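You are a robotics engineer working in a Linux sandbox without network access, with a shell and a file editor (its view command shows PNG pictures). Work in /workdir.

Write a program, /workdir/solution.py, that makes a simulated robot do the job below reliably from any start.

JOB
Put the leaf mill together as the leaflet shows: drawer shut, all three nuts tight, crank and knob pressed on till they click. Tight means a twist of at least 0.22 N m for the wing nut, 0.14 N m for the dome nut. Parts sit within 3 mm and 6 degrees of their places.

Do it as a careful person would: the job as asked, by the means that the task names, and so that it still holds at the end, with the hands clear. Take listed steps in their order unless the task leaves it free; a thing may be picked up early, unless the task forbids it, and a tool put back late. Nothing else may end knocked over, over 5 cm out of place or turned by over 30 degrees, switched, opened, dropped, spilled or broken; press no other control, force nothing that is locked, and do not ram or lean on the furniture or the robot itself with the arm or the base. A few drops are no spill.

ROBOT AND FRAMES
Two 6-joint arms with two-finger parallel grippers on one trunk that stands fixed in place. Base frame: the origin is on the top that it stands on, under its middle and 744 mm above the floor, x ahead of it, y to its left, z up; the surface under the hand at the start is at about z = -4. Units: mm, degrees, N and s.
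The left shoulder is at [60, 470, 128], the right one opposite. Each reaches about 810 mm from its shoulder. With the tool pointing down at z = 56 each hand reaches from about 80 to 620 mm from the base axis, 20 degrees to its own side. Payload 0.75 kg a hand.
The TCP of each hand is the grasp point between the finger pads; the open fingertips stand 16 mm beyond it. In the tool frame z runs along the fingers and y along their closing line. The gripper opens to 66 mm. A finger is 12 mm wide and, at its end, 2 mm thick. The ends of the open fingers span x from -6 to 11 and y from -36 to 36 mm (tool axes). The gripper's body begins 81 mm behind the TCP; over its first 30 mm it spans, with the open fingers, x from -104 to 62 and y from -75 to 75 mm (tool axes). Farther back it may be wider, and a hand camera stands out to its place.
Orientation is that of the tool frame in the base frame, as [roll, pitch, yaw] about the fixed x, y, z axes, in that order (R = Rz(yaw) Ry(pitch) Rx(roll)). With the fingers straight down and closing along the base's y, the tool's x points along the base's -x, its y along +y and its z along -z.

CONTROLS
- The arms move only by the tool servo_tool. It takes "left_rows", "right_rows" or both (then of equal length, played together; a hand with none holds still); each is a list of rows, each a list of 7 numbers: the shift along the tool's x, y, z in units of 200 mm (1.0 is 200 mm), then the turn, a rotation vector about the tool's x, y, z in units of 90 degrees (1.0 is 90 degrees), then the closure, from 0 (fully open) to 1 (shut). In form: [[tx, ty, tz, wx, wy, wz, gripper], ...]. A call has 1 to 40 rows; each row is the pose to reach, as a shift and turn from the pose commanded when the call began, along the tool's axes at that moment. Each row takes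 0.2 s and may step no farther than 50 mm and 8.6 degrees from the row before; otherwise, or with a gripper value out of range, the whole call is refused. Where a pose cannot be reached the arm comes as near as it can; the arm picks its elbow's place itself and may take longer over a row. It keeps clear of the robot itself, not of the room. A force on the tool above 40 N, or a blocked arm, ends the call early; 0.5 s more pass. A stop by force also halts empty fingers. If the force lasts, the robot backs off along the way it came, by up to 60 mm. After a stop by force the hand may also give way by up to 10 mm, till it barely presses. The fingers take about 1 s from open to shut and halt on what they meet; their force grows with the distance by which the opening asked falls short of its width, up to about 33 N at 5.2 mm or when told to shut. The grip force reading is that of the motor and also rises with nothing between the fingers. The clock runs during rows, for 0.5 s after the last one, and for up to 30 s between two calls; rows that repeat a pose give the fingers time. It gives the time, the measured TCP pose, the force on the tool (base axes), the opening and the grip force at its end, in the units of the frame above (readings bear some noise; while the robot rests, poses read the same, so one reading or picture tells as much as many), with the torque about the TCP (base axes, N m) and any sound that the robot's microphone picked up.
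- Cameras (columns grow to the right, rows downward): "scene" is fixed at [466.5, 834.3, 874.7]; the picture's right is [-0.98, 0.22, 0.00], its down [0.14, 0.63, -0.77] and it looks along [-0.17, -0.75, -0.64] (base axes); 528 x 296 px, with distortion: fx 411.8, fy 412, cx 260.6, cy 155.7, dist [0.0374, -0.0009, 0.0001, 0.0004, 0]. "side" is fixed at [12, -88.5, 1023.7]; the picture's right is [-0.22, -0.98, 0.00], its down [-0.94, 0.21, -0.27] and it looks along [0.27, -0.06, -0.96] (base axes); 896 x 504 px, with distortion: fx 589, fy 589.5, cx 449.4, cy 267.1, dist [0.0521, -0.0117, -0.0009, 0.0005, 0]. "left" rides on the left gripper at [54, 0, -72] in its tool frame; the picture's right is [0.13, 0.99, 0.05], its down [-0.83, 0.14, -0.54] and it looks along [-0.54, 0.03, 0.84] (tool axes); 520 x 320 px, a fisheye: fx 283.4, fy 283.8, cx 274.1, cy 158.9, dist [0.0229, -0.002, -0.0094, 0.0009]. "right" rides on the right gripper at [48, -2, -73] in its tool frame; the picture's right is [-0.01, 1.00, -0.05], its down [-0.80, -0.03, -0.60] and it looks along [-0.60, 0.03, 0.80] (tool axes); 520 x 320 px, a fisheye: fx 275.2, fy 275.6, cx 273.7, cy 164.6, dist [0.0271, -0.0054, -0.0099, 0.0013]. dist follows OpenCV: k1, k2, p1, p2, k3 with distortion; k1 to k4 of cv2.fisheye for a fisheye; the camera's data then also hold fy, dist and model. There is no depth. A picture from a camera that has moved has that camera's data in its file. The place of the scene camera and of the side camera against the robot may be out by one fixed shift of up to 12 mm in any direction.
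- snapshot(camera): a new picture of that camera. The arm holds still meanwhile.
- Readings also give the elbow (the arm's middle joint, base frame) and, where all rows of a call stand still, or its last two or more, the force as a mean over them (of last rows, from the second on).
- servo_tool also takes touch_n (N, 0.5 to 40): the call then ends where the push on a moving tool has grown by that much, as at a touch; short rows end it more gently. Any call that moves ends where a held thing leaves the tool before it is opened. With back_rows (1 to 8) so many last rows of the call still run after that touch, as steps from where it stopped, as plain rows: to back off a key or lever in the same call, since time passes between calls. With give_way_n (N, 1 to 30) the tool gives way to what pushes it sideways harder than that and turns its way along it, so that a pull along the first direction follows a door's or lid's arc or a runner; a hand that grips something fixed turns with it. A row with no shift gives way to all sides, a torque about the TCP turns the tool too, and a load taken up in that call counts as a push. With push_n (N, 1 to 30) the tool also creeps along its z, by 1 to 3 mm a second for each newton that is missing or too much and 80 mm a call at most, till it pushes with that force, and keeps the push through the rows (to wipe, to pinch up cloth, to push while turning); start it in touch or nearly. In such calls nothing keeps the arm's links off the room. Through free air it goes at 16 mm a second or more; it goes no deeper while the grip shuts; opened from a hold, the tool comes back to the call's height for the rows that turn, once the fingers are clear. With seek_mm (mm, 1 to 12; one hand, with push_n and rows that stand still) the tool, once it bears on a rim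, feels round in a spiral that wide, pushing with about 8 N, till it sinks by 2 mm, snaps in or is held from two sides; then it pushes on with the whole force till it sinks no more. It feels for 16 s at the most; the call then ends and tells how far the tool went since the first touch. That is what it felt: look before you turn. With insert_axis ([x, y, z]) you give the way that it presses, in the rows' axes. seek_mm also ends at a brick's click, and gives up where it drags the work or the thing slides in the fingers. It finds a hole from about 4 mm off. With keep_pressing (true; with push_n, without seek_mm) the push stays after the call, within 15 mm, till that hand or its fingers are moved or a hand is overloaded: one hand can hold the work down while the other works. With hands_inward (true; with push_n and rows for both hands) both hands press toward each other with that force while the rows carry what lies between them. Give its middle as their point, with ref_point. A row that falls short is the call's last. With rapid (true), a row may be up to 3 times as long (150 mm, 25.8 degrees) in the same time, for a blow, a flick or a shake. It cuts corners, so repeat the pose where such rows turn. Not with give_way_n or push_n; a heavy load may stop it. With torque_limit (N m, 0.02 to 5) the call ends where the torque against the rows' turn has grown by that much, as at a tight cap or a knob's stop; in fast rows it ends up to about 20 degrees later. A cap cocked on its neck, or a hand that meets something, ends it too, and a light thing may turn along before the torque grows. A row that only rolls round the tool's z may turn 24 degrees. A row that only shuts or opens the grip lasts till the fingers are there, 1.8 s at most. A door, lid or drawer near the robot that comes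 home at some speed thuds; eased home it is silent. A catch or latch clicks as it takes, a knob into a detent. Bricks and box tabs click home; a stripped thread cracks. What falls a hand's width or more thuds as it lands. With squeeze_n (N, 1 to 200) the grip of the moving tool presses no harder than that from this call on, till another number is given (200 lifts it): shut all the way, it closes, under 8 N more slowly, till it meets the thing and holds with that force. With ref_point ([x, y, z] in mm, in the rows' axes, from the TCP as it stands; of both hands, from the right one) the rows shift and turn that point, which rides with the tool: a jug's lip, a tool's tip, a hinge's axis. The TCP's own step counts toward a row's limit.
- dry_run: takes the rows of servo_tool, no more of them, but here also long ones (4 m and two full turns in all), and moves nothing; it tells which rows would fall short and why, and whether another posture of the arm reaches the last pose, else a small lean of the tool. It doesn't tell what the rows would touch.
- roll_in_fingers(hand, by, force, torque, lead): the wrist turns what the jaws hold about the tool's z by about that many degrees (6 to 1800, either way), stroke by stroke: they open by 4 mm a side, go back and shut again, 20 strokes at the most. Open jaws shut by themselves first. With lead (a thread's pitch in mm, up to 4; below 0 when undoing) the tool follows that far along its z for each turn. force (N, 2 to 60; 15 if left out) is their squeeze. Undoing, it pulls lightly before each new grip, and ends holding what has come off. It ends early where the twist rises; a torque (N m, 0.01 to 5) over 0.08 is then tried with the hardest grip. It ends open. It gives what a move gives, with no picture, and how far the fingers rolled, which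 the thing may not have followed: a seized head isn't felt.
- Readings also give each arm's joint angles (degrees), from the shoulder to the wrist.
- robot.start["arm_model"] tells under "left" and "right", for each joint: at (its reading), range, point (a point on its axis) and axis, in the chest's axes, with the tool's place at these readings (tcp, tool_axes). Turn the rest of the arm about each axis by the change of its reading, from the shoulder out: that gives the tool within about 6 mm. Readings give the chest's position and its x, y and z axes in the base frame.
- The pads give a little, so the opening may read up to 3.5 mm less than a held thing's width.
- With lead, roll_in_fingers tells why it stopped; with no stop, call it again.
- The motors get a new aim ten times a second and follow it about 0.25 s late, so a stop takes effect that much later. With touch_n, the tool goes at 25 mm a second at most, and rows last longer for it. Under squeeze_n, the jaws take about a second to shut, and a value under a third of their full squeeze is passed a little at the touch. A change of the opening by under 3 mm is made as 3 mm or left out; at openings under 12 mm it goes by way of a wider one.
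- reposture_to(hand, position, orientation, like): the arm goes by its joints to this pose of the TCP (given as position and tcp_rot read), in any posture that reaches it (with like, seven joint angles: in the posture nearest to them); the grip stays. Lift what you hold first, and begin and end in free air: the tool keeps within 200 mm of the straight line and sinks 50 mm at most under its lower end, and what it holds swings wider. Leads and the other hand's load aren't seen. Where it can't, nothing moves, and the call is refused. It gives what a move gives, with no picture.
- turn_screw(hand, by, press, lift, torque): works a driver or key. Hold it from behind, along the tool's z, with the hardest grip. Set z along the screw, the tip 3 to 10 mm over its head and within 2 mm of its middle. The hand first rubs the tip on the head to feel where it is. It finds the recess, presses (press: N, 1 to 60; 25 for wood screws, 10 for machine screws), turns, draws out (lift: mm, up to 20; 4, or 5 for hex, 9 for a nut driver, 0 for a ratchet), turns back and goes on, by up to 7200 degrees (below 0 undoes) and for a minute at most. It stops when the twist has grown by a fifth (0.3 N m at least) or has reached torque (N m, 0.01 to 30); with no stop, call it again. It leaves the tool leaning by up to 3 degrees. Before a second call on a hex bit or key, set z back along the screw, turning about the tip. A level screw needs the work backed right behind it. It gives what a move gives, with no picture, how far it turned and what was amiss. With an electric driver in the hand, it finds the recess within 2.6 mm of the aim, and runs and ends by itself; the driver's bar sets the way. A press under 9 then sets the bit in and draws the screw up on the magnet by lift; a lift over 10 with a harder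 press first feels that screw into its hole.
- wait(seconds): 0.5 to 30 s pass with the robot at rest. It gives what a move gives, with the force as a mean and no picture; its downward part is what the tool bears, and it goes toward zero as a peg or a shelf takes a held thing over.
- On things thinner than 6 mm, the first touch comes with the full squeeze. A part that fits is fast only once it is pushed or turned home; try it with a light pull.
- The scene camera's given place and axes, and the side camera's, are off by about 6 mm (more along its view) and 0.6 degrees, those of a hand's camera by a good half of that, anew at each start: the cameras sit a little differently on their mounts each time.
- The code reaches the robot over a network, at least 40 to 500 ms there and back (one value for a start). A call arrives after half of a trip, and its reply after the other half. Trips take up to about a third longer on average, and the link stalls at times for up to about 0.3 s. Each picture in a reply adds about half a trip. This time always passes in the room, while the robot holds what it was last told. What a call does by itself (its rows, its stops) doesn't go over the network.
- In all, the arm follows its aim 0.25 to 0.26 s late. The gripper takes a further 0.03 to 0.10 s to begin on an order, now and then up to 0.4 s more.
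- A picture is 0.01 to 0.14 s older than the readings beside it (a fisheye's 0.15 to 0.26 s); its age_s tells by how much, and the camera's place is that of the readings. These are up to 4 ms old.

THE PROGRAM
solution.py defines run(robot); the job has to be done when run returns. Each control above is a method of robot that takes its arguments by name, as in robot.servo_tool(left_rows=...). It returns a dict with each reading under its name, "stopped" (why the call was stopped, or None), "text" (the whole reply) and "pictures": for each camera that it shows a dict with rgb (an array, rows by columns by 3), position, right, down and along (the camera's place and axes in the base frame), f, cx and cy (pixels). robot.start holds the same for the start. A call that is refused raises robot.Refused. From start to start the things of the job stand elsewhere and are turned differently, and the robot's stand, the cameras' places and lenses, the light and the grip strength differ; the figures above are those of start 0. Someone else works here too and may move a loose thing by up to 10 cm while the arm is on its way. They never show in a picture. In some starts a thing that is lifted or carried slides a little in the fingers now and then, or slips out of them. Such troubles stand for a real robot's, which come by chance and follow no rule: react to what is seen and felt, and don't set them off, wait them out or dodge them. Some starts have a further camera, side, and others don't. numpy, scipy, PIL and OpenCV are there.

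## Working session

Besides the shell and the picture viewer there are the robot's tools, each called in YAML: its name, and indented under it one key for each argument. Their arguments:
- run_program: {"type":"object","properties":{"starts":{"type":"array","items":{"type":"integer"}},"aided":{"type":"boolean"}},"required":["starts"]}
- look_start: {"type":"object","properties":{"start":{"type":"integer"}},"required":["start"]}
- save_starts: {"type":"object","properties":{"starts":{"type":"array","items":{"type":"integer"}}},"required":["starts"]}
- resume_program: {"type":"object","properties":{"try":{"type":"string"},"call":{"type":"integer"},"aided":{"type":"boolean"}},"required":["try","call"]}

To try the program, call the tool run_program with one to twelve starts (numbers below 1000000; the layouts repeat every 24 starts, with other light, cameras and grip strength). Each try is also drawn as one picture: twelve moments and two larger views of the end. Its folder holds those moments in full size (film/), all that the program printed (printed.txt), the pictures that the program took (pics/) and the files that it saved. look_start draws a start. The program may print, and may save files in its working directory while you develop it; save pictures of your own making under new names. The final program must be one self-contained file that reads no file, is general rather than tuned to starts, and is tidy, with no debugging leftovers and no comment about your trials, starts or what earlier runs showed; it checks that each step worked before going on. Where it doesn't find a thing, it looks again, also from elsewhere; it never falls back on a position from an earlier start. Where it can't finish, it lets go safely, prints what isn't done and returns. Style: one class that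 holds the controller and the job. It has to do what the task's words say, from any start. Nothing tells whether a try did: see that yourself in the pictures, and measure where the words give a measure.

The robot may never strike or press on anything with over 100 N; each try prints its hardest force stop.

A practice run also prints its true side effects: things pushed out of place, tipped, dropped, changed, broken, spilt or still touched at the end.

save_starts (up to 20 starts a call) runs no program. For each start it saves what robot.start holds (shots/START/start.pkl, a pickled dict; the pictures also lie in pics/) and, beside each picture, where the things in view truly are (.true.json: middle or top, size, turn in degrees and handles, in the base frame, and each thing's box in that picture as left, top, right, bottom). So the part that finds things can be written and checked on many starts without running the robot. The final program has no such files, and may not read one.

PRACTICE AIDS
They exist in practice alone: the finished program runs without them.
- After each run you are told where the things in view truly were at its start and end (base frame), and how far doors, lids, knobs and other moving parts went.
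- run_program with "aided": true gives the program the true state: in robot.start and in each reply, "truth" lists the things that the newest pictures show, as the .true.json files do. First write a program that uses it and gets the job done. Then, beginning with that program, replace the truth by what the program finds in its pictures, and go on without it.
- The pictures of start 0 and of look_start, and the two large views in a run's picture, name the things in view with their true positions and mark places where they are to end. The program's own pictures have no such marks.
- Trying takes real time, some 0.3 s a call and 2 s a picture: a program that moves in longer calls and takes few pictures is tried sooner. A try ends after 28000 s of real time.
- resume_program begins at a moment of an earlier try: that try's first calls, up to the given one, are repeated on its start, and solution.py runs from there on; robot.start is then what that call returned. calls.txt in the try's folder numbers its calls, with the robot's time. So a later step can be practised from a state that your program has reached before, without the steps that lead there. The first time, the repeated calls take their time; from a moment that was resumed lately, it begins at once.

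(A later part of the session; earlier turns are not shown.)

run_program:
  starts: [12]
  aided: true

```text
start 12: the program ran to its end; ended at 32 s after 270 calls; force stops 0; side effects: none; picture: runs/036_start12/film.png
truly, at the start (base frame, mm): powder drawer middle [462.0, 57.0, 23.0], turned 91.0 degrees; foot bearing middle [108.0, -190.0, 11.0], turned -52.0 degrees; spindle middle [301.0, -501.0, 81.0], turned 116.0 degrees; cone burr middle [134.0, -342.0, 12.0], turned -75.0 degrees; ring burr middle [196.0, -478.0, 13.0], turned -86.0 degrees; spacer middle [132.0, 36.0, 13.0], turned -113.0 degrees; spacer middle [335.0, 230.0, 13.0], turned -93.0 degrees; clamp plate middle [439.0, -122.0, 14.0], turned 73.0 degrees; copper hopper middle [169.0, -29.0, 29.0], turned -84.0 degrees; bearing bar middle [355.0, -336.0, 7.0], turned -111.0 degrees; flanged bush middle [389.0, -259.0, 6.0], turned -72.0 degrees; nylon collar middle [284.0, -303.0, 5.0], turned -106.0 degrees; wing nut middle [261.0, 58.0, 10.0], turned -82.0 degrees; wing nut middle [413.0, 162.0, 10.0], turned -81.0 degrees; crank middle [409.0, -385.0, 15.0], turned -129.0 degrees; dome nut middle [242.0, -397.0, 9.0], turned -70.0 degrees
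truly, at the end (base frame, mm): powder drawer middle [462.0, 57.0, 23.0], turned 91.0 degrees; foot bearing middle [108.0, -190.0, 11.0], turned -52.0 degrees; spindle middle [301.0, -501.0, 81.0], turned 116.0 degrees; cone burr middle [134.0, -342.0, 12.0], turned -75.0 degrees; ring burr middle [196.0, -478.0, 13.0], turned -86.0 degrees; spacer middle [132.0, 36.0, 13.0], turned -113.0 degrees; spacer middle [335.0, 230.0, 13.0], turned -93.0 degrees; clamp plate middle [439.0, -122.0, 14.0], turned 73.0 degrees; copper hopper middle [169.0, -29.0, 29.0], turned -84.0 degrees; bearing bar middle [355.0, -336.0, 7.0], turned -111.0 degrees; flanged bush middle [389.0, -259.0, 6.0], turned -72.0 degrees; nylon collar middle [284.0, -303.0, 5.0], turned -106.0 degrees; wing nut middle [261.0, 58.0, 10.0], turned -82.0 degrees; wing nut middle [413.0, 162.0, 10.0], turned -81.0 degrees; crank middle [409.0, -385.0, 15.0], turned -129.0 degrees; dome nut middle [242.0, -397.0, 9.0], turned -70.0 degrees
```

```bash
cd /workdir && cat runs/036_start12/log.txt
```

```text
0 0 [135, 169, 172, 176, 172, 162]
0 20 [200, 193, 183, 166, 148, 128]
0 35 [200, 200, 186, 155, 138, 128]
40 0 [135, 172, 179, 186, 200, 200]
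40 20 [200, 193, 179, 169, 200, 200]
40 35 [200, 200, 179, 155, 200, 200]
90 0 [135, 172, 200, 200, 200, 200]
90 20 [200, 193, 200, 200, 200, 200]
90 35 [200, 200, 200, 200, 200, 200]
```

```bash
cd /workdir && ls && wc -l src/*
```

```text
__pycache__
ba.py
data
dev.py
dev_steps.py
dev_survey.py
ed.py
fitm.py
harness.py
kin.py
lg.sh
lib.py
pics
plot.py
runs
sheet.py
shots
solution.py
src
start0
state
t_cal.py
t_dims.py
t_fin.py
t_find.py
t_k.py
t_k2.py
t_k3.py
t_k4.py
t_k5.py
t_plan.py
tmp
vote.py
  210 src/a_geom.py
  116 src/b_calib.py
  131 src/c_shape.py
  129 src/d_fit.py
  145 src/e_parts.py
  138 src/f_find.py
  165 src/z1_move.py
  220 src/z2_see.py
  587 src/z3_job.py
 1841 total
```

```bash
cd /workdir && cat src/a_geom.py src/z1_move.py
```

```text
"""Puts the leaf mill together as its leaflet shows."""
from contextlib import suppress
from types import SimpleNamespace

import cv2
import numpy as np
from scipy.fft import fft2, ifft2
from scipy.ndimage import binary_erosion
from scipy.spatial import ConvexHull, cKDTree
from scipy.spatial.transform import Rotation

# ---------------------------------------------------------------- poses

EX, EY, EZ = np.eye(3)
CROSS = np.array([np.cross(np.eye(3), axis).ravel() for axis in np.eye(3)])


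def turn(vector):
    """Rotation matrix of a rotation vector in degrees (or of many)."""
    vector = np.radians(vector)
    angle = np.sqrt((vector * vector).sum(-1))[..., None, None] + 1e-12
    cross = (vector @ CROSS).reshape(*vector.shape, 3) / angle
    return np.eye(3) + np.sin(angle) * cross + (1 - np.cos(angle)) * cross @ cross


def turn_of(matrix):
    return Rotation.from_matrix(matrix).as_rotvec(degrees=True)


def pose(place=(0, 0, 0), axes=np.eye(3)):
    result = np.zeros((*np.broadcast_shapes(np.shape(place)[:-1], np.shape(axes)[:-2]), 4, 4))
    result[..., :3, :3], result[..., :3, 3], result[..., 3, 3] = axes, place, 1
    return result


def upright(place, yaw=0.0):
    return pose(place, turn(np.multiply.outer(yaw, EZ)))


def shifted(frame, by):
    return pose(frame[..., :3, 3] + by, frame[..., :3, :3])


def inverse(frame):
    return np.linalg.inv(frame)


def apply(frame, points):
    return np.asarray(points, float) @ frame[:3, :3].T + frame[:3, 3]


def unit(vectors):
    return vectors / (np.linalg.norm(vectors, axis=-1, keepdims=True) + 1e-12)


def length(vector):
    return np.linalg.norm(vector, axis=-1)


def heading(vector):
    return np.degrees(np.arctan2(vector[..., 1], vector[..., 0]))


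def arccos(value):
    return np.degrees(np.arccos(np.clip(value, -1, 1)))


def wrapped(angle, period=360.0):
    return (angle + period / 2) % period - period / 2


def hand_axes(yaw, lean=0.0):
    """Fingers down, the camera looking towards yaw, the fingertips swung forward by lean."""
    return turn(EZ * yaw) @ turn(EY * (180.0 - lean))


def line(start, goal, step, degrees, ease=False):
    """Poses from after start up to goal, in steps of at most so many mm and degrees."""
    shift, twist = goal[:3, 3] - start[:3, 3], turn_of(start[:3, :3].T @ goal[:3, :3])
    return [pose(start[:3, 3] + shift * share, start[:3, :3] @ turn(twist * share))
            for share in shares(max(length(shift) / step, length(twist) / degrees), ease)]


def shares(steps, ease):
    """Shares of a way, ending with 1; eased, the first and last steps are shorter."""
    sizes = np.ones(int(steps) + 1)
    if ease and steps > 0.5:
        sizes = np.r_[0.5, sizes[1:], 0.5, 0.2]
    return np.cumsum(sizes) / sizes.sum()


# ---------------------------------------------------------------- arms

SIDES = {"right": 1, "left": -1}
UPPER_ARM, FOREARM, HAND_LENGTH = np.array([59.55, 0.0, 300.0]), 300.0, 199.7
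JOINT_AXES = (EZ, EY, EY, EZ, EY, EZ)
JOINT_RANGE = np.array([[-170, -100, 26, -170, 15, -170], [170, 66, 173, 170, 122, 170]])
JOINT_GIVE = np.array([0.7, 0.19, 0.23, 0.6, 0.5, 7.0])  # degrees for each N m

# Spread of an arm's unknown errors: a turn and a shift at each joint and at the camera,
# the sag of each joint under the arm's weight, and the camera's focal length in percent.
ERROR_SPREAD = np.array([
    .2, .2, 1.5, 1, 1, 1, .1, .5, .1, .3, .3, .3, .1, .7, .1, .5, .5, .5,
    .1, .1, 2.5, .5, .5, .5, .1, 2.5, .1, .3, .3, .3, .1, .1, 2.5, .3, .3, .3,
    .4, .4, .4, 3, 3, 3, .01, .05, .1, .3, .5, .1, .2])


def shoulder(hand):
    return np.array([60.0, -470.0 * SIDES[hand], 128.0])


def tool_poses(hand, joints, errors):
    """Tool poses (n, 4, 4) at joint readings (n, 6), for an arm with these errors."""
    links = (shoulder(hand), 0 * EZ, UPPER_ARM, FOREARM * EZ, 0 * EZ, 0 * EZ)
    sag = np.zeros_like(joints)
    for _ in range(2 if errors.any() else 1):
        place, axes, chain = np.zeros((len(joints), 3)), np.eye(3), []
        for i, error in enumerate(errors[:36].reshape(6, 6)):
            place = place + axes @ (links[i] + error[3:])
            axes = axes @ turn(error[:3]) @ turn(np.outer(joints[:, i] + sag[:, i], JOINT_AXES[i]))
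            chain.append((place, axes @ JOINT_AXES[i]))
        masses = (((chain[2][0] + place) / 2, 3), (place + axes @ [-12, 0, 80], 6))
        sag = errors[42:48] * np.transpose([
            sum(np.cross(mass - at, axis)[:, 2] * 0.008 for mass, last in masses if i < last)
            for i, (at, axis) in enumerate(chain)])
    return pose(place + axes[:, :, 2] * HAND_LENGTH, axes)


def read_pose(hand, joints):
    return tool_poses(hand, np.array([joints], float), 0 * ERROR_SPREAD)[0]


def joints_at(hand, frame):
    """Joint angles at which the tool reads as frame (or many); too far off, the arm is stretched."""
    wrist = frame[..., :3, 3] - frame[..., :3, 2] * HAND_LENGTH - shoulder(hand)
    span, upper, crook = length(wrist), length(UPPER_ARM), heading(UPPER_ARM[::-2])
    lift = arccos(wrist[..., 2] / span) - crook - arccos((upper ** 2 + span ** 2 - FOREARM ** 2) / (2 * upper * span))
    elbow = 180 + crook - arccos((upper ** 2 + FOREARM ** 2 - span ** 2) / (2 * upper * FOREARM))
    rest = turn(np.multiply.outer(lift + elbow, -EY)) @ turn(np.multiply.outer(heading(wrist), -EZ)) @ frame[..., :3, :3]
    return np.stack([heading(wrist), lift, elbow, heading(rest[..., 2]), arccos(rest[..., 2, 2]),
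                     heading(rest[..., 2, :2] * [-1, 1])], -1)


def joints_for(arm, goals):
    """Joint readings (n, 6) at which the calibrated tool truly stands at the goals (n, 4, 4)."""
    joints = joints_at(arm.name, np.array(goals))
    for _ in range(3):
        read = tool_poses(arm.name, joints, 0 * arm.errors) @ inverse(tool_poses(arm.name, joints, arm.errors)) @ goals
        joints = joints_at(arm.name, read)
    return joints


def joint_torques(hand, joints, force, at):
    """The torques (N m) with which a point of the tool exerts a force."""
    points = tool_poses(hand, joints + np.eye(7, 6) * 0.01, 0 * ERROR_SPREAD)[:, :3] @ np.append(at, 1)
    return (points[:6] - points[6]) @ force / np.radians(10)


def joint_lag(joints, way):
    """Degrees by which weight and friction keep the joints from their aims, as they turn this way."""
    _, lift, elbow, roll, bend, _ = np.radians(joints)
    fore = np.sin(lift + elbow) + 0.25 * np.sin(lift + elbow + bend * np.cos(roll))
    whole = fore + 1.3 * np.sin(lift + 0.2)
    return way * [0.14, 0.1 + 0.39 * whole, 0.38, 0.15, 0.19, 0.15] - [0, 0.59 * whole, 0.42 * fore, 0, 0, 0]


def leeway(joints):
    """Degrees to the nearest end of a joint's range."""
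    return np.minimum(joints - JOINT_RANGE[0], JOINT_RANGE[1] - joints).min(-1)


def joint_path(arm, start, goal, step=30.0):
    """Joint angles from after start up to goal, in steps of about so many mm at the tool."""
    tools = tool_poses(arm.name, np.linspace(start, goal, 9), 0 * ERROR_SPREAD)
    way = np.linalg.norm(np.diff(tools[:, :3, 3], axis=0), axis=1).sum()
    angle = np.linalg.norm(turn_of(tools[:-1, :3, :3].transpose(0, 2, 1) @ tools[1:, :3, :3]), axis=1).sum()
    return [start + (goal - start) * share for share in shares(max(way / step, angle / 7.5), ease=True)]


# ---------------------------------------------------------------- cameras

def project(view, points):
    """Pixels of points of the room in a hand camera's fisheye picture."""
    local = (points - view.pose[:3, 3]) @ view.pose[:3, :3]
    off = np.hypot(local[..., 0], local[..., 1]) + 1e-9
    angle = np.arctan2(off, local[..., 2])
    k, square = view.dist, angle * angle
    bent = angle * (1 + square * (k[0] + square * (k[1] + square * (k[2] + square * k[3]))))
    return local[..., :2] * (np.where(angle < 1.3, bent, 9.0) / off)[..., None] * view.focal + view.middle


def sample(image, pixels, how=cv2.INTER_LINEAR):
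    """The image's values at pixels (rows, columns, 2); zero outside."""
    return cv2.remap(image, np.ascontiguousarray(pixels, np.float32), None, how)


def table_grid(low, high, step, height):
    x, y = np.meshgrid(np.arange(low[0], high[0], step), np.arange(low[1], high[1], step))
    return np.dstack([x, y, np.full(x.shape, height)])


def masked_blur(image, mask, sigma):
    weight = cv2.GaussianBlur(mask, (0, 0), sigma) + 1e-6
    if image.ndim == 3:
        mask, weight = mask[..., None], weight[..., None]
    return cv2.GaussianBlur(image * mask, (0, 0), sigma) / weight


def disc(radius):
    return cv2.getStructuringElement(cv2.MORPH_ELLIPSE, (2 * radius + 1,) * 2)


# ---------------------------------------------------------------- the robot and the job

class Trouble(Exception):
    """A step didn't work out."""


class Lost(Trouble):
    """A part isn't where it should be."""

    def __init__(self, thing):
        super().__init__(f"the {thing.name} isn't where it was")
        self.thing = thing


class MillBuilder:
    """Drives both arms, keeps track of the parts and puts the mill together."""

    def __init__(self, robot):
        self.robot, self.things, self.clicked = robot, [], False
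        self.steps = [SimpleNamespace(**vars(step)) for step in STEPS]
        self.table, self.scale, self.mill, self.forms = -5.0, 1.0, None, build_forms()
        self.right, self.left = self.arms = [SimpleNamespace(
            name=name, errors=0 * ERROR_SPREAD, closure=0.0, load=None, grip=None, busy=False, mounts=[]) for name in SIDES]
        self.note(robot.start)
        for arm in self.arms:
            self.lose_aim(arm)

    # ------------------------------------------------------------ moving

    def note(self, reply):
        """Takes over the readings of a reply."""
        for arm in self.arms:
            axes = Rotation.from_euler("xyz", reply[f"{arm.name}_tcp_rot"], degrees=True).as_matrix()
            arm.read = pose(reply[f"{arm.name}_position"], axes)
            arm.joints = joints_at(arm.name, arm.read)
            arm.tool = tool_poses(arm.name, arm.joints[None], arm.errors)[0]
            arm.opening, arm.force = reply[f"{arm.name}_opening"], np.array(reply[f"{arm.name}_ft_force"])
            arm.torque = np.array(reply[f"{arm.name}_wrist_torque"])
        heard = reply.get("text", "").partition("heard:")[2]
        self.clicked |= "snap" in heard or "click" in heard
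        return reply

    def lose_aim(self, arm):
        """Estimates the commanded pose after the robot has changed it by itself."""
        torques = joint_torques(arm.name, arm.joints, -arm.force, 0 * EZ)
        arm.aim, arm.landings = read_pose(arm.name, arm.joints + joint_lag(arm.joints, np.zeros(6)) + torques * JOINT_GIVE), 0

    @staticmethod
    def rows(arm, aims):
        moves = [inverse(arm.aim) @ aim for aim in aims]
        return {f"{arm.name}_rows": [np.r_[move[:3, 3] / 200, turn_of(move[:3, :3]) / 90, arm.closure].tolist()
                                     for move in moves]}

    def command(self, arm, aims, **options):
        """Plays commanded poses as rows. The reply tells under "cut" whether they were cut short."""
        for first in range(0, len(aims), 20):
            reply = self.note(self.robot.servo_tool(**self.rows(arm, aims[first:first + 20]), **options))
            reply["cut"] = bool(reply["stopped"]) or "now the measured one" in reply["text"]
            if reply["cut"]:
                self.lose_aim(arm)
                break
            arm.aim = aims[:first + 20][-1]
        return reply

    def follow(self, arm, path, push=None, **options):
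        """Leads the joints' readings along a path, each aimed ahead by its lag. In free air, the
        landing corrects what is known of the commanded pose. In touch, push is the force to build up."""
        aims, last, way = [arm.aim], arm.joints, np.zeros(6)
        for count, joints in enumerate(path, 1):
            way, last = np.clip(way + (joints - last) / 0.08, -1, 1), joints
            pressed = 0 if push is None else JOINT_GIVE * joint_torques(arm.name, joints, push * count / len(path), PAD)
            lag = joint_lag(joints, np.clip(way + pressed / 0.15, -1, 1)) + pressed
            aims += line(aims[-1], read_pose(arm.name, joints + lag), 48, 8.3)
        reply = self.command(arm, aims[1:] + aims[-1:] * 2, **options)
        if push is None and not reply["cut"]:
            arm.landings += 1
            miss = inverse(read_pose(arm.name, last)) @ arm.read
            gain = max(0.3, 1 / arm.landings) * min(1, (2 + 8 / arm.landings) / length(miss[:3, 3]))
            arm.aim = arm.aim @ pose(miss[:3, 3] * gain, turn(turn_of(miss[:3, :3]) * gain))
            print("      miss", arm.read[:3, :3] @ miss[:3, 3]) #D
        return reply

    def glide(self, arm, goal, step=10.0, **options):
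        """Moves the tool along a straight line, by step mm a row."""
        path = joints_for(arm, line(arm.tool, goal, step, max(2, step / 3), ease=True))
        if leeway(path).min() < -3:
            raise Trouble("a pose is out of reach")
        return self.follow(arm, path, **options)

    def settle(self, arm, goal, within=0.6):
        """Brings the tool to a pose in free air, trying again where it lands off."""
        for _ in range(5):
            if self.glide(arm, goal, 6)["stopped"]:
                raise Trouble("the hand met something")
            if length((goal[:3, 3] - arm.tool[:3, 3]) * [1, 1, 0.4]) < within:
                return
            if arm.force[2] > 10 and arm.tool[2, 3] > goal[2, 3] + 3:
                raise Trouble("the hand came down on something")

    def swing(self, arm, goal):
        """Goes to a pose by the joints, without regard to what stands on the table."""
        if self.follow(arm, joint_path(arm, arm.joints, joints_for(arm, [goal])[0]))["stopped"]:
            raise Trouble("the hand met something")

    def room(self, left_out=None, *more):
        """A measure of how far points in the tool frame stay from everything, at many tool poses."""
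        tree = cKDTree(np.vstack([apply(self.mill.pose, LEAFLET), *more] + [
            apply(thing.pose, thing.form.skin * thing.scale) for thing in self.things if thing is not left_out]),
            balanced_tree=False)

        def clearance(tools, points, most=25.0):
            placed = points @ np.swapaxes(tools[..., :3, :3], -1, -2) + tools[..., None, :3, 3]
            return np.minimum(tree.query(placed, distance_upper_bound=most)[0].min(-1), most)

        return clearance

    def is_allowed(self, arm, tool):
        """Whether the robot lets the hand go that near to its own body."""
        nearer = shifted(tool, 5 * unit((shoulder(arm.name) - tool[:3, 3]) * [1, 1, 0]))
        joints = joints_for(arm, [shifted(nearer, EZ * height) for height in (100, 50, 0)])
        path = [read_pose(arm.name, angles) for angles in (*np.linspace(arm.joints, joints[0], 4)[1:], *joints[1:])]
        short_rows = self.robot.dry_run(**self.rows(arm, path))["text"].partition("(")[0]
        return str(len(path)) not in short_rows

    def travel(self, arm, goal):
        """Goes up, across and down to a pose, as high as is needed to clear everything."""
        points, clearance = hand_points(arm.opening), self.room(arm.load)
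        if arm.load:
            skin = arm.load.form.skin
            points = np.vstack([points, apply(arm.grip, skin[::1 + len(skin) // 500] * arm.load.scale)])
        ends = np.array([arm.tool, goal])
        wanted, best = min(18.0, clearance(ends, points).min() + 8), None
        for height in ends[:, 2, 3].max() + np.arange(0, 260, 15):
            tops = shifted(ends, np.outer(height - ends[:, 2, 3], EZ))
            for _ in range(12):
                far = joints_for(arm, tops)[:, 2] < JOINT_RANGE[0, 2] + 2
                tops = shifted(tops, 8 * far[:, None] * unit((shoulder(arm.name) - tops[:, :3, 3]) * [1, 1, 0]))
                if not far.any():
                    break
            rise, fall = (joints_for(arm, line(*pair, 25, 7, ease=True)) for pair in ((arm.tool, tops[0]), (tops[1], goal)))
            across = np.array(joint_path(arm, rise[-1], joints_for(arm, tops)[1]))
            tools = tool_poses(arm.name, np.linspace(across[0], across[-1], 2 * len(across)), arm.errors)
            room = clearance(tools, points).min() + 3 * min(0, 2 + leeway(np.vstack([rise, fall])).min())
            if best is None or room > best[0]:
                best = room, np.vstack([rise, across, fall])
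            if room >= wanted:
                break
        if best[0] < 3:
            raise Trouble("there is no free way")
        if self.follow(arm, best[1])["stopped"]:
            raise Trouble("the hand was stopped on its way")

    def open_to(self, arm, opening, **options):
        """Sets the fingers, with the arm at rest."""
        arm.closure = float(np.clip(1 - opening / 66, 0, 1))
        return self.command(arm, [arm.aim] * 2, **options)

    def park(self, arm):
        if length((arm.tool - PARKED[arm.name])[:3, 3]) > 30 and not arm.busy:
            self.travel(arm, PARKED[arm.name])

    def make_way_for(self, arm):
        self.park(self.left if arm is self.right else self.right)
```

```bash
cd /workdir && cat src/z3_job.py | head -330
```

```text
    # ------------------------------------------------------------ taking and putting down

    @staticmethod
    def cramping(arm, tools):
        """By how many mm the hand comes nearer to the robot's own body than is surely allowed."""
        points = hand_points(66)[260:] @ np.swapaxes(tools[..., :2, :3], -1, -2) + tools[..., None, :2, 3]
        return np.maximum(0, np.maximum(130 - length(points - shoulder(arm.name)[:2]), 80 - length(points)).max(-1))

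    def stance(self, arm, thing, grasp, frame, period, clearance, rise):
        """The best of the like turns of a thing's frame for a grasp: its merit, and that frame."""
        frames = frame @ upright((0, 0, 0), np.arange(0, 360, period or 15))
        tools = frames @ hand_on(grasp, thing.scale)
        low, high = joints_for(arm, tools), joints_for(arm, shifted(tools, EZ * rise))
        reach, points = np.minimum(leeway(low), leeway(high)), hand_points(min(66, grasp.width * thing.scale + 2 * grasp.gap))
        heights = tools[:, 2, :3] @ points.T + tools[:, 2, 3:] - self.table
        usable = np.flatnonzero((reach > 0) & (heights > np.where(points[:, 2] > -20, -0.5, 6)).all(1))
        if len(usable):
            frames, tools = frames[usable], tools[usable]
            room = np.min([clearance(shifted(tools, EZ * height), points, 9.0) for height in (0, 10, 25, 45)], axis=0)
            cramping = self.cramping(arm, tools)
            merit = np.minimum(reach[usable], 12) / 4 - np.abs(low[usable, 5]) / 90 + room - cramping / 3
            for tried in thing.tried:
                merit -= 5 * (length((tools - tried)[:, :3, 3]) < 20) * ((tools * tried)[:, :3, :3].sum((1, 2)) > 2.8)
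            for best in [i for i in np.argsort(-merit) if room[i] > 2][:6]:
                if not cramping[best] or self.is_allowed(arm, tools[best]):
                    return merit[best], frames[best]
        return -np.inf, frame

    def choose_grasp(self, arm, thing, goal, step=None):
        """A grasp that suits a thing both where it is and at its goal, with its frames at the two places.
        Without a step, the goal is another place on the table."""
        clearance, options = self.room(thing), []
        period, rise = (step.period, (step.stops[0] - step.z) * self.scale + 12) if step else (thing.kind.period, 45)
        for grasp in thing.kind.grasps:
            if step and grasp.spare and not thing.on_mill:
                continue
            merit, start = self.stance(arm, thing, grasp, thing.pose, thing.kind.period, clearance, 45)
            if np.isfinite(merit):
                more, end = self.stance(arm, thing, grasp, goal, period, clearance, rise)
                options.append((merit + more - abs(grasp.lean) / 10 - 3 * grasp.spare, grasp, start, end))
        merit, *choice = max(options, key=lambda option: option[0], default=[-np.inf])
        print("grasp", thing.name, arm.name, round(merit, 1), choice and (choice[0].lean, choice[0].width)) #D
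        return choice if np.isfinite(merit) else None

    def grip(self, arm, thing, grasp):
        """Looks at a thing from close by and closes the fingers on it."""
        hand, width = hand_on(grasp, thing.scale), grasp.width * thing.scale
        arm.closure = max(0.0, 1 - (width + 2 * grasp.gap) / 66)
        above = (thing.form.skin - grasp.point) @ thing.pose[2, :3] * thing.scale
        self.travel(arm, shifted(thing.pose @ hand, EZ * (above.max() + 25)))
        if not thing.on_mill and not self.refit(thing, [self.look(arm)]) and not self.refit(
                thing, self.look_at(arm, thing.pose[:3, 3], 2, 140 + thing.form.radius)):
            raise Lost(thing)
        thing.tried.append(thing.pose @ hand)
        self.settle(arm, shifted(thing.pose @ hand, EZ * (above.max() + 5)), 1.2)
        self.settle(arm, shifted(thing.pose @ hand, EZ * 0.3), 0.8)
        self.open_to(arm, 0)
        print("width", thing.name, arm.opening, round(width, 1)) #D
        if abs(arm.opening - width + 0.8) > 2.5:
            raise Trouble(f"the {thing.name} isn't between the fingers")
        thing.tried.pop()
        arm.load, arm.grip, arm.held_width = thing, inverse(arm.tool) @ thing.pose, arm.opening
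        arm.grip[1, 3] = inverse(hand)[1, 3]

    def take(self, arm, thing, grasp):
        self.make_way_for(arm)
        self.grip(arm, thing, grasp)
        self.glide(arm, shifted(arm.tool, EZ * (40 if thing.name == "spindle" else 20)), 6)
        self.check_load(arm)
        self.check_grip(arm)

    def check_load(self, arm):
        if arm.opening < min(2.5, arm.held_width / 2):
            thing, arm.load = arm.load, None
            thing.pose = arm.tool @ arm.grip
            raise Lost(thing)

    def release(self, arm, gap=5.0, rise=30.0):
        """Lets go and lifts the hand off."""
        if arm.load:
            arm.load.pose, arm.load = arm.tool @ arm.grip, None
        self.open_to(arm, arm.opening + 2 * gap + 1)
        self.glide(arm, shifted(arm.tool, EZ * rise), 8)

    def set_down(self, arm, frame):
        tool = frame @ inverse(arm.grip)
        self.travel(arm, shifted(tool, EZ * 20))
        self.check_load(arm)
        self.glide(arm, shifted(tool, EZ * 4), 6)
        self.glide(arm, shifted(tool, EZ * -2), 2, push=0 * EZ)
        thing = arm.load
        self.release(arm)
        thing.pose = pose((*thing.pose[:2, 3], frame[2, 3]), frame[:3, :3])

    def free_places(self, arm, thing):
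        """Poses on the table where a hand may leave a thing for the right hand, the best ones first."""
        spots = table_grid((130, -460), (480, 130), 20, self.table).reshape(-1, 3)
        yaws = heading(self.mill.pose[:3, 0]) + np.arange(0, thing.kind.period or 1, 45)
        frames = upright(spots[:, None], yaws).reshape(-1, 4, 4)
        skin = thing.form.skin[::1 + len(thing.form.skin) // 60] * thing.scale
        kept = [self.plate_rest] + [self.drawer_way()] * (not self.named("drawer").on_mill and thing.name != "drawer")
        room, places = self.room(thing, *kept)(frames, skin, 45.0), frames[:, :3, 3]
        merit = room - length(places - thing.pose[:3, 3]) / 50 - np.maximum(0, 200 - length(places)) / 2
        for hand in {arm.name, "right"}:
            merit -= np.maximum(0, np.abs(length((places - shoulder(hand))[:, :2]) - 385) - 135) / 4
        chosen = []
        while len(chosen) < 25 and room[best := merit.argmax()] > 12:
            chosen.append(frames[best])
            merit -= 3 * (length(places - places[best]) < 30) + 99 * (np.arange(len(merit)) == best)
        return chosen

    def move_aside(self, step):
        """Either hand sets a part down at a free place from where the right hand can fit it."""
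        thing = step.thing
        for arm in sorted(self.arms, key=lambda arm: arm is not self.nearer_arm(thing.pose[:3, 3])):
            for frame in self.free_places(arm, thing) if self.choose_grasp(arm, thing, thing.pose) else ():
                if choice := self.choose_grasp(arm, thing, frame):
                    grasp, start, thing.pose = choice
                    suits = self.choose_grasp(self.right, thing, self.goal_of(step), step)
                    frame, thing.pose = thing.pose, start
                    if suits:
                        self.take(arm, thing, grasp)
                        self.set_down(arm, frame)
                        return
        raise Trouble(f"the {thing.name} can't be brought within reach")

    def prepare(self, step):
        """Sees to it that the right hand can take a step's part. Returns the grasp and its frames."""
        for _ in range(3):
            if choice := self.choose_grasp(self.right, step.thing, self.goal_of(step), step):
                return choice
            if step.thing.on_mill:
                break
            self.move_aside(step)
        raise Trouble(f"there is no way to take the {step.name}")

    # ------------------------------------------------------------ fitting parts

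    def seat(self, y, z, x=0.0):
        """A pose in the finished mill."""
        return self.mill.pose @ pose(np.array([x, y, z]) * self.scale)

    def in_mill(self, frame):
        """The place of a pose in the mill, at the parts' middle size."""
        return apply(inverse(self.mill.pose), frame[:3, 3]) / self.scale

    def goal_of(self, step):
        if step.name == "drawer":
            return self.seat(0, SILL, FRONT - 84.5)
        if step.name == "knob" and self.named("crank").on_mill:
            return self.named("crank").pose @ pose(np.array([0, step.y, step.z - CRANK_FOOT]) * self.scale)
        if step.name == "flanged bush" and self.named("bearing bar").on_mill:
            x, y, _ = self.in_mill(self.named("bearing bar").pose)
            return self.seat(y, step.z, x)
        return self.seat(step.y, step.z)

    def way_down(self, step, goal):
        """The poses that a part goes through. Near the spindle's tip, it leans with the spindle."""
        foot, lean = pose(self.seat(0, SPINDLE_FOOT)[:3, 3]), np.degrees(np.cross(EZ, self.named("spindle").pose[:3, 2]))
        heights = np.array([step.stops[0] + 12, step.stops[0] + 3, *step.stops[1:], step.z + step.tight])
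        leaning = np.interp(step.stops[0] - heights, (14.5, 19), (1, 0)) * on_spindle(step)
        return [foot @ pose(axes=turn(lean * share)) @ inverse(foot) @ goal @ pose(EZ * (z - step.z) * self.scale)
                for z, share in zip(heights, leaning)]

    def feed(self, frame):
        """Moves the right hand's load straight to a pose, in touch. Returns by how much it falls short."""
        arm = self.right
        goal = frame @ inverse(arm.grip)
        way = unit(goal[:3, 3] - arm.tool[:3, 3])
        self.glide(arm, goal, 4, push=0 * EZ, touch_n=14)
        print('   off', (arm.tool @ arm.grip - frame)[:3, 3].round(1), 'z', self.in_mill(arm.tool @ arm.grip)[2].round(1)) #D
        self.check_load(arm)
        return (goal - arm.tool)[:3, 3] @ way

    def lead(self, frames, way):
        """Leads the load this way through the poses. Where it catches, it is drawn back and tried
        a little aside. Tells whether it got through."""
        arm, aside = self.right, np.eye(4)
        across, swivel = unit(np.cross(way, EY)), 0.7 * (arm.load.name == "clamp plate")
        for frame in frames:
            tries = 0
            while self.feed(frame @ aside) > (2.2 if frame is not frames[-1] or tries < 2 else 3.2):
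                tries += 1
                print("STUCK", arm.load.name, tries) #D
                if tries > 22:
                    return False
                offset = turn(way * 137.5 * tries) @ across * 0.55 * (1 + (tries - 1) % 16) ** 0.5 * (1 + abs(way[0]))
                aside = upright(offset @ frame[:3, :3], swivel * (tries % 3 - 1))
                back = shifted(frame @ aside, way * ((arm.tool @ arm.grip - frame)[:3, 3] @ way - 2.5))
                self.feed(back)
                self.settle(arm, back @ inverse(arm.grip), 0.8)
            aside = pose(aside[:3, 3] * 0.7)
        return True

    def press(self, force, tool=None):
        """The right hand presses with a force where it stands, or towards a pose."""
        arm = self.right
        return not self.follow(arm, joints_for(arm, [arm.tool if tool is None else tool] * 5), push=force)["stopped"]

    def bring(self, step):
        """Takes a step's part, from the table or from where it got stuck, and leads it down as far
        as it goes freely. Returns its goal, or None if it didn't get there."""
        arm, thing = self.right, step.thing
        grasp, thing.pose, goal = self.prepare(step)
        self.clicked = False
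        if thing.on_mill:
            self.grip(arm, thing, grasp)
            twist = heading((inverse(goal) @ thing.pose)[:3, 0])
            goal = goal @ upright((0, 0, 0), twist - wrapped(twist, step.period or 1))
            *frames, last = self.way_down(step, goal)
            return goal if self.lead([frame for frame in frames if frame[2, 3] < thing.pose[2, 3]] + [last], -EZ) else None
        self.take(arm, thing, grasp)
        hover, entry, *frames = self.way_down(step, goal)
        self.travel(arm, hover @ inverse(arm.grip))
        self.check_load(arm)
        self.check_grip(arm)
        self.settle(arm, entry @ inverse(arm.grip))
        through = self.lead(frames, -EZ)
        if not through and self.in_mill(arm.tool @ arm.grip)[2] > step.stops[0] - 5:
            raise Trouble(f"the {thing.name} doesn't go on")
        thing.on_mill = True
        return goal if through else None

    def is_seated(self, step):
        """Sees whether a part that is on the mill has come down to its place."""
        thing = step.thing
        if step.name == "spindle":
            quality = self.find_spindle()
        else:
            quality = self.measure(thing, [1, 1, 3, 1.5, 1.5, 2 * bool(thing.kind.period)])
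        if quality < 0.15:
            raise Lost(thing)
        high = (thing.pose - self.goal_of(step))[2, 3]
        return high < 1.6 + 0.4 * step.tries and arccos(thing.pose[2, 2]) < 6

    def mount(self, step):
        """Puts a part in its place and presses it home."""
        arm, thing = self.right, step.thing
        if on_spindle(step) and not thing.on_mill:
            self.find_spindle()
        goal = self.bring(step)
        if goal is not None:
            # The knob is pressed towards the spindle's foot, so that it doesn't lever the spindle over.
            way = self.mill.pose[:3, 1] * 0.5 * (step.name == "knob") - EZ
            for force in np.linspace(0, step.force, 2 + int(step.force // 6))[1:]:
                if self.clicked or not self.press(way * force, goal @ inverse(arm.grip)):
                    break
                print("   pressed", round(force), (arm.tool @ arm.grip - goal)[:3, 3].round(1)) #D
        self.press(0 * EZ)
        self.release(arm, 4, (step.stops[0] - self.in_mill(arm.tool @ arm.grip)[2]) * self.scale + 15)
        unheard = step.name in ("crank", "knob") and not self.clicked and step.tries < 2
        if not self.is_seated(step) or unheard:
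            raise Trouble(f"the {thing.name} isn't home")

    # ------------------------------------------------------------ the drawer

    def drawer_way(self):
        """Points on the stretch of table that the drawer passes over."""
        return apply(self.mill.pose, table_grid((FRONT - 116, -48), (FRONT, 49), 4, 12).reshape(-1, 3) * self.scale)

    def insert_drawer(self, step):
        """Clears the way and sets the drawer half into its opening."""
        arm, drawer, way = self.right, step.thing, cKDTree(self.drawer_way())
        for other in self.steps[1:]:
            if way.query(apply(other.thing.pose, other.thing.form.skin * self.scale))[0].min() < 6:
                self.move_aside(other)
        grasp, drawer.pose, mouth = self.prepare(step)
        self.take(arm, drawer, grasp)
        self.travel(arm, shifted(mouth @ inverse(arm.grip), EZ * 20 - EX * 4))
        self.check_load(arm)
        self.check_grip(arm)
        self.settle(arm, shifted(mouth @ inverse(arm.grip), EZ * 5))
        self.feed(mouth)
        if not self.lead([mouth @ pose((depth, 0, 0.7)) for depth in (9, 15, 55)], mouth[:3, 0]):
            self.feed(mouth @ pose((-4, 0, 1)))
            raise Trouble("the drawer doesn't go in")
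        drawer.on_mill = True
        self.release(arm, 4, 50)

    def fit_drawer(self, step):
        """Inserts the drawer and pushes it shut with the fingertips."""
        arm, drawer = self.right, step.thing
        if not drawer.on_mill:
            self.insert_drawer(step)
        start, end = (self.seat(0, SILL + 17, x) @ fingertips(0, 15) for x in (self.in_mill(drawer.pose)[0] - 45, FRONT - 30))
        arm.closure = 0.5
        self.travel(arm, shifted(start, EZ * 40))
        self.settle(arm, start, 1.5)
        self.open_to(arm, 0)
        self.glide(arm, end, 4, push=0 * EZ)
        for force in (8, 16, 25):
            if not self.press(self.mill.pose[:3, 0] * force, end):
                break
            print('  tip', (arm.tool - end)[:3, 3]) #D
        self.press(0 * EZ)
        self.glide(arm, shifted(arm.tool, EZ * 10 - EX * 15))
        self.open_to(arm, 33)
        drawer.pose = self.seat(0, SILL, FRONT)
        self.measure(drawer, [6, 1, 0.3, 0, 0, 1], yaw=0)
        if self.in_mill(drawer.pose)[0] < FRONT - 1.6 - 0.4 * step.tries:
            raise Trouble("the drawer isn't shut")

    # ------------------------------------------------------------ the nuts

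    def pivot(self, spot, lean=0 * EZ):
        """A frame for the right hand to turn in: its x points away from the shoulder."""
        return pose(spot, turn(lean) @ turn(EZ * heading(spot - shoulder("right"))))

    def bearing(self, pivot):
        return heading(-self.right.tool[:3, 0] @ pivot[:3, :3])

    def sweep(self, pivot, end, **options):
        """Turns the right hand, with the fingertips at the pivot, to a bearing. Tells whether it was stopped."""
        start = self.bearing(pivot)
        tools = [pivot @ fingertips(start + (end - start) * share) for share in shares(abs(end - start) / 8, ease=True)]
        return bool(self.follow(self.right, joints_for(self.right, tools), **options)["stopped"])

    def stroke(self, step, pivot, twist):
        """Turns a nut clockwise for one stroke. The stroke ends where the nut first resists, and the
        next one goes in small steps. Tells whether the twist was reached."""
        arm = self.right
        while self.bearing(pivot) > -100:
            if step.snug:
                self.sweep(pivot, self.bearing(pivot) - 8, push=0 * EZ)
                print("   twist", round(self.bearing(pivot)), arm.torque[2]) #D
                if arm.torque[2] >= twist:
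                    return True
            elif self.sweep(pivot, max(self.bearing(pivot) - 110, -110), push=0 * EZ, torque_limit=twist / 2) or (
                    arm.torque[2] > 0.14):
```

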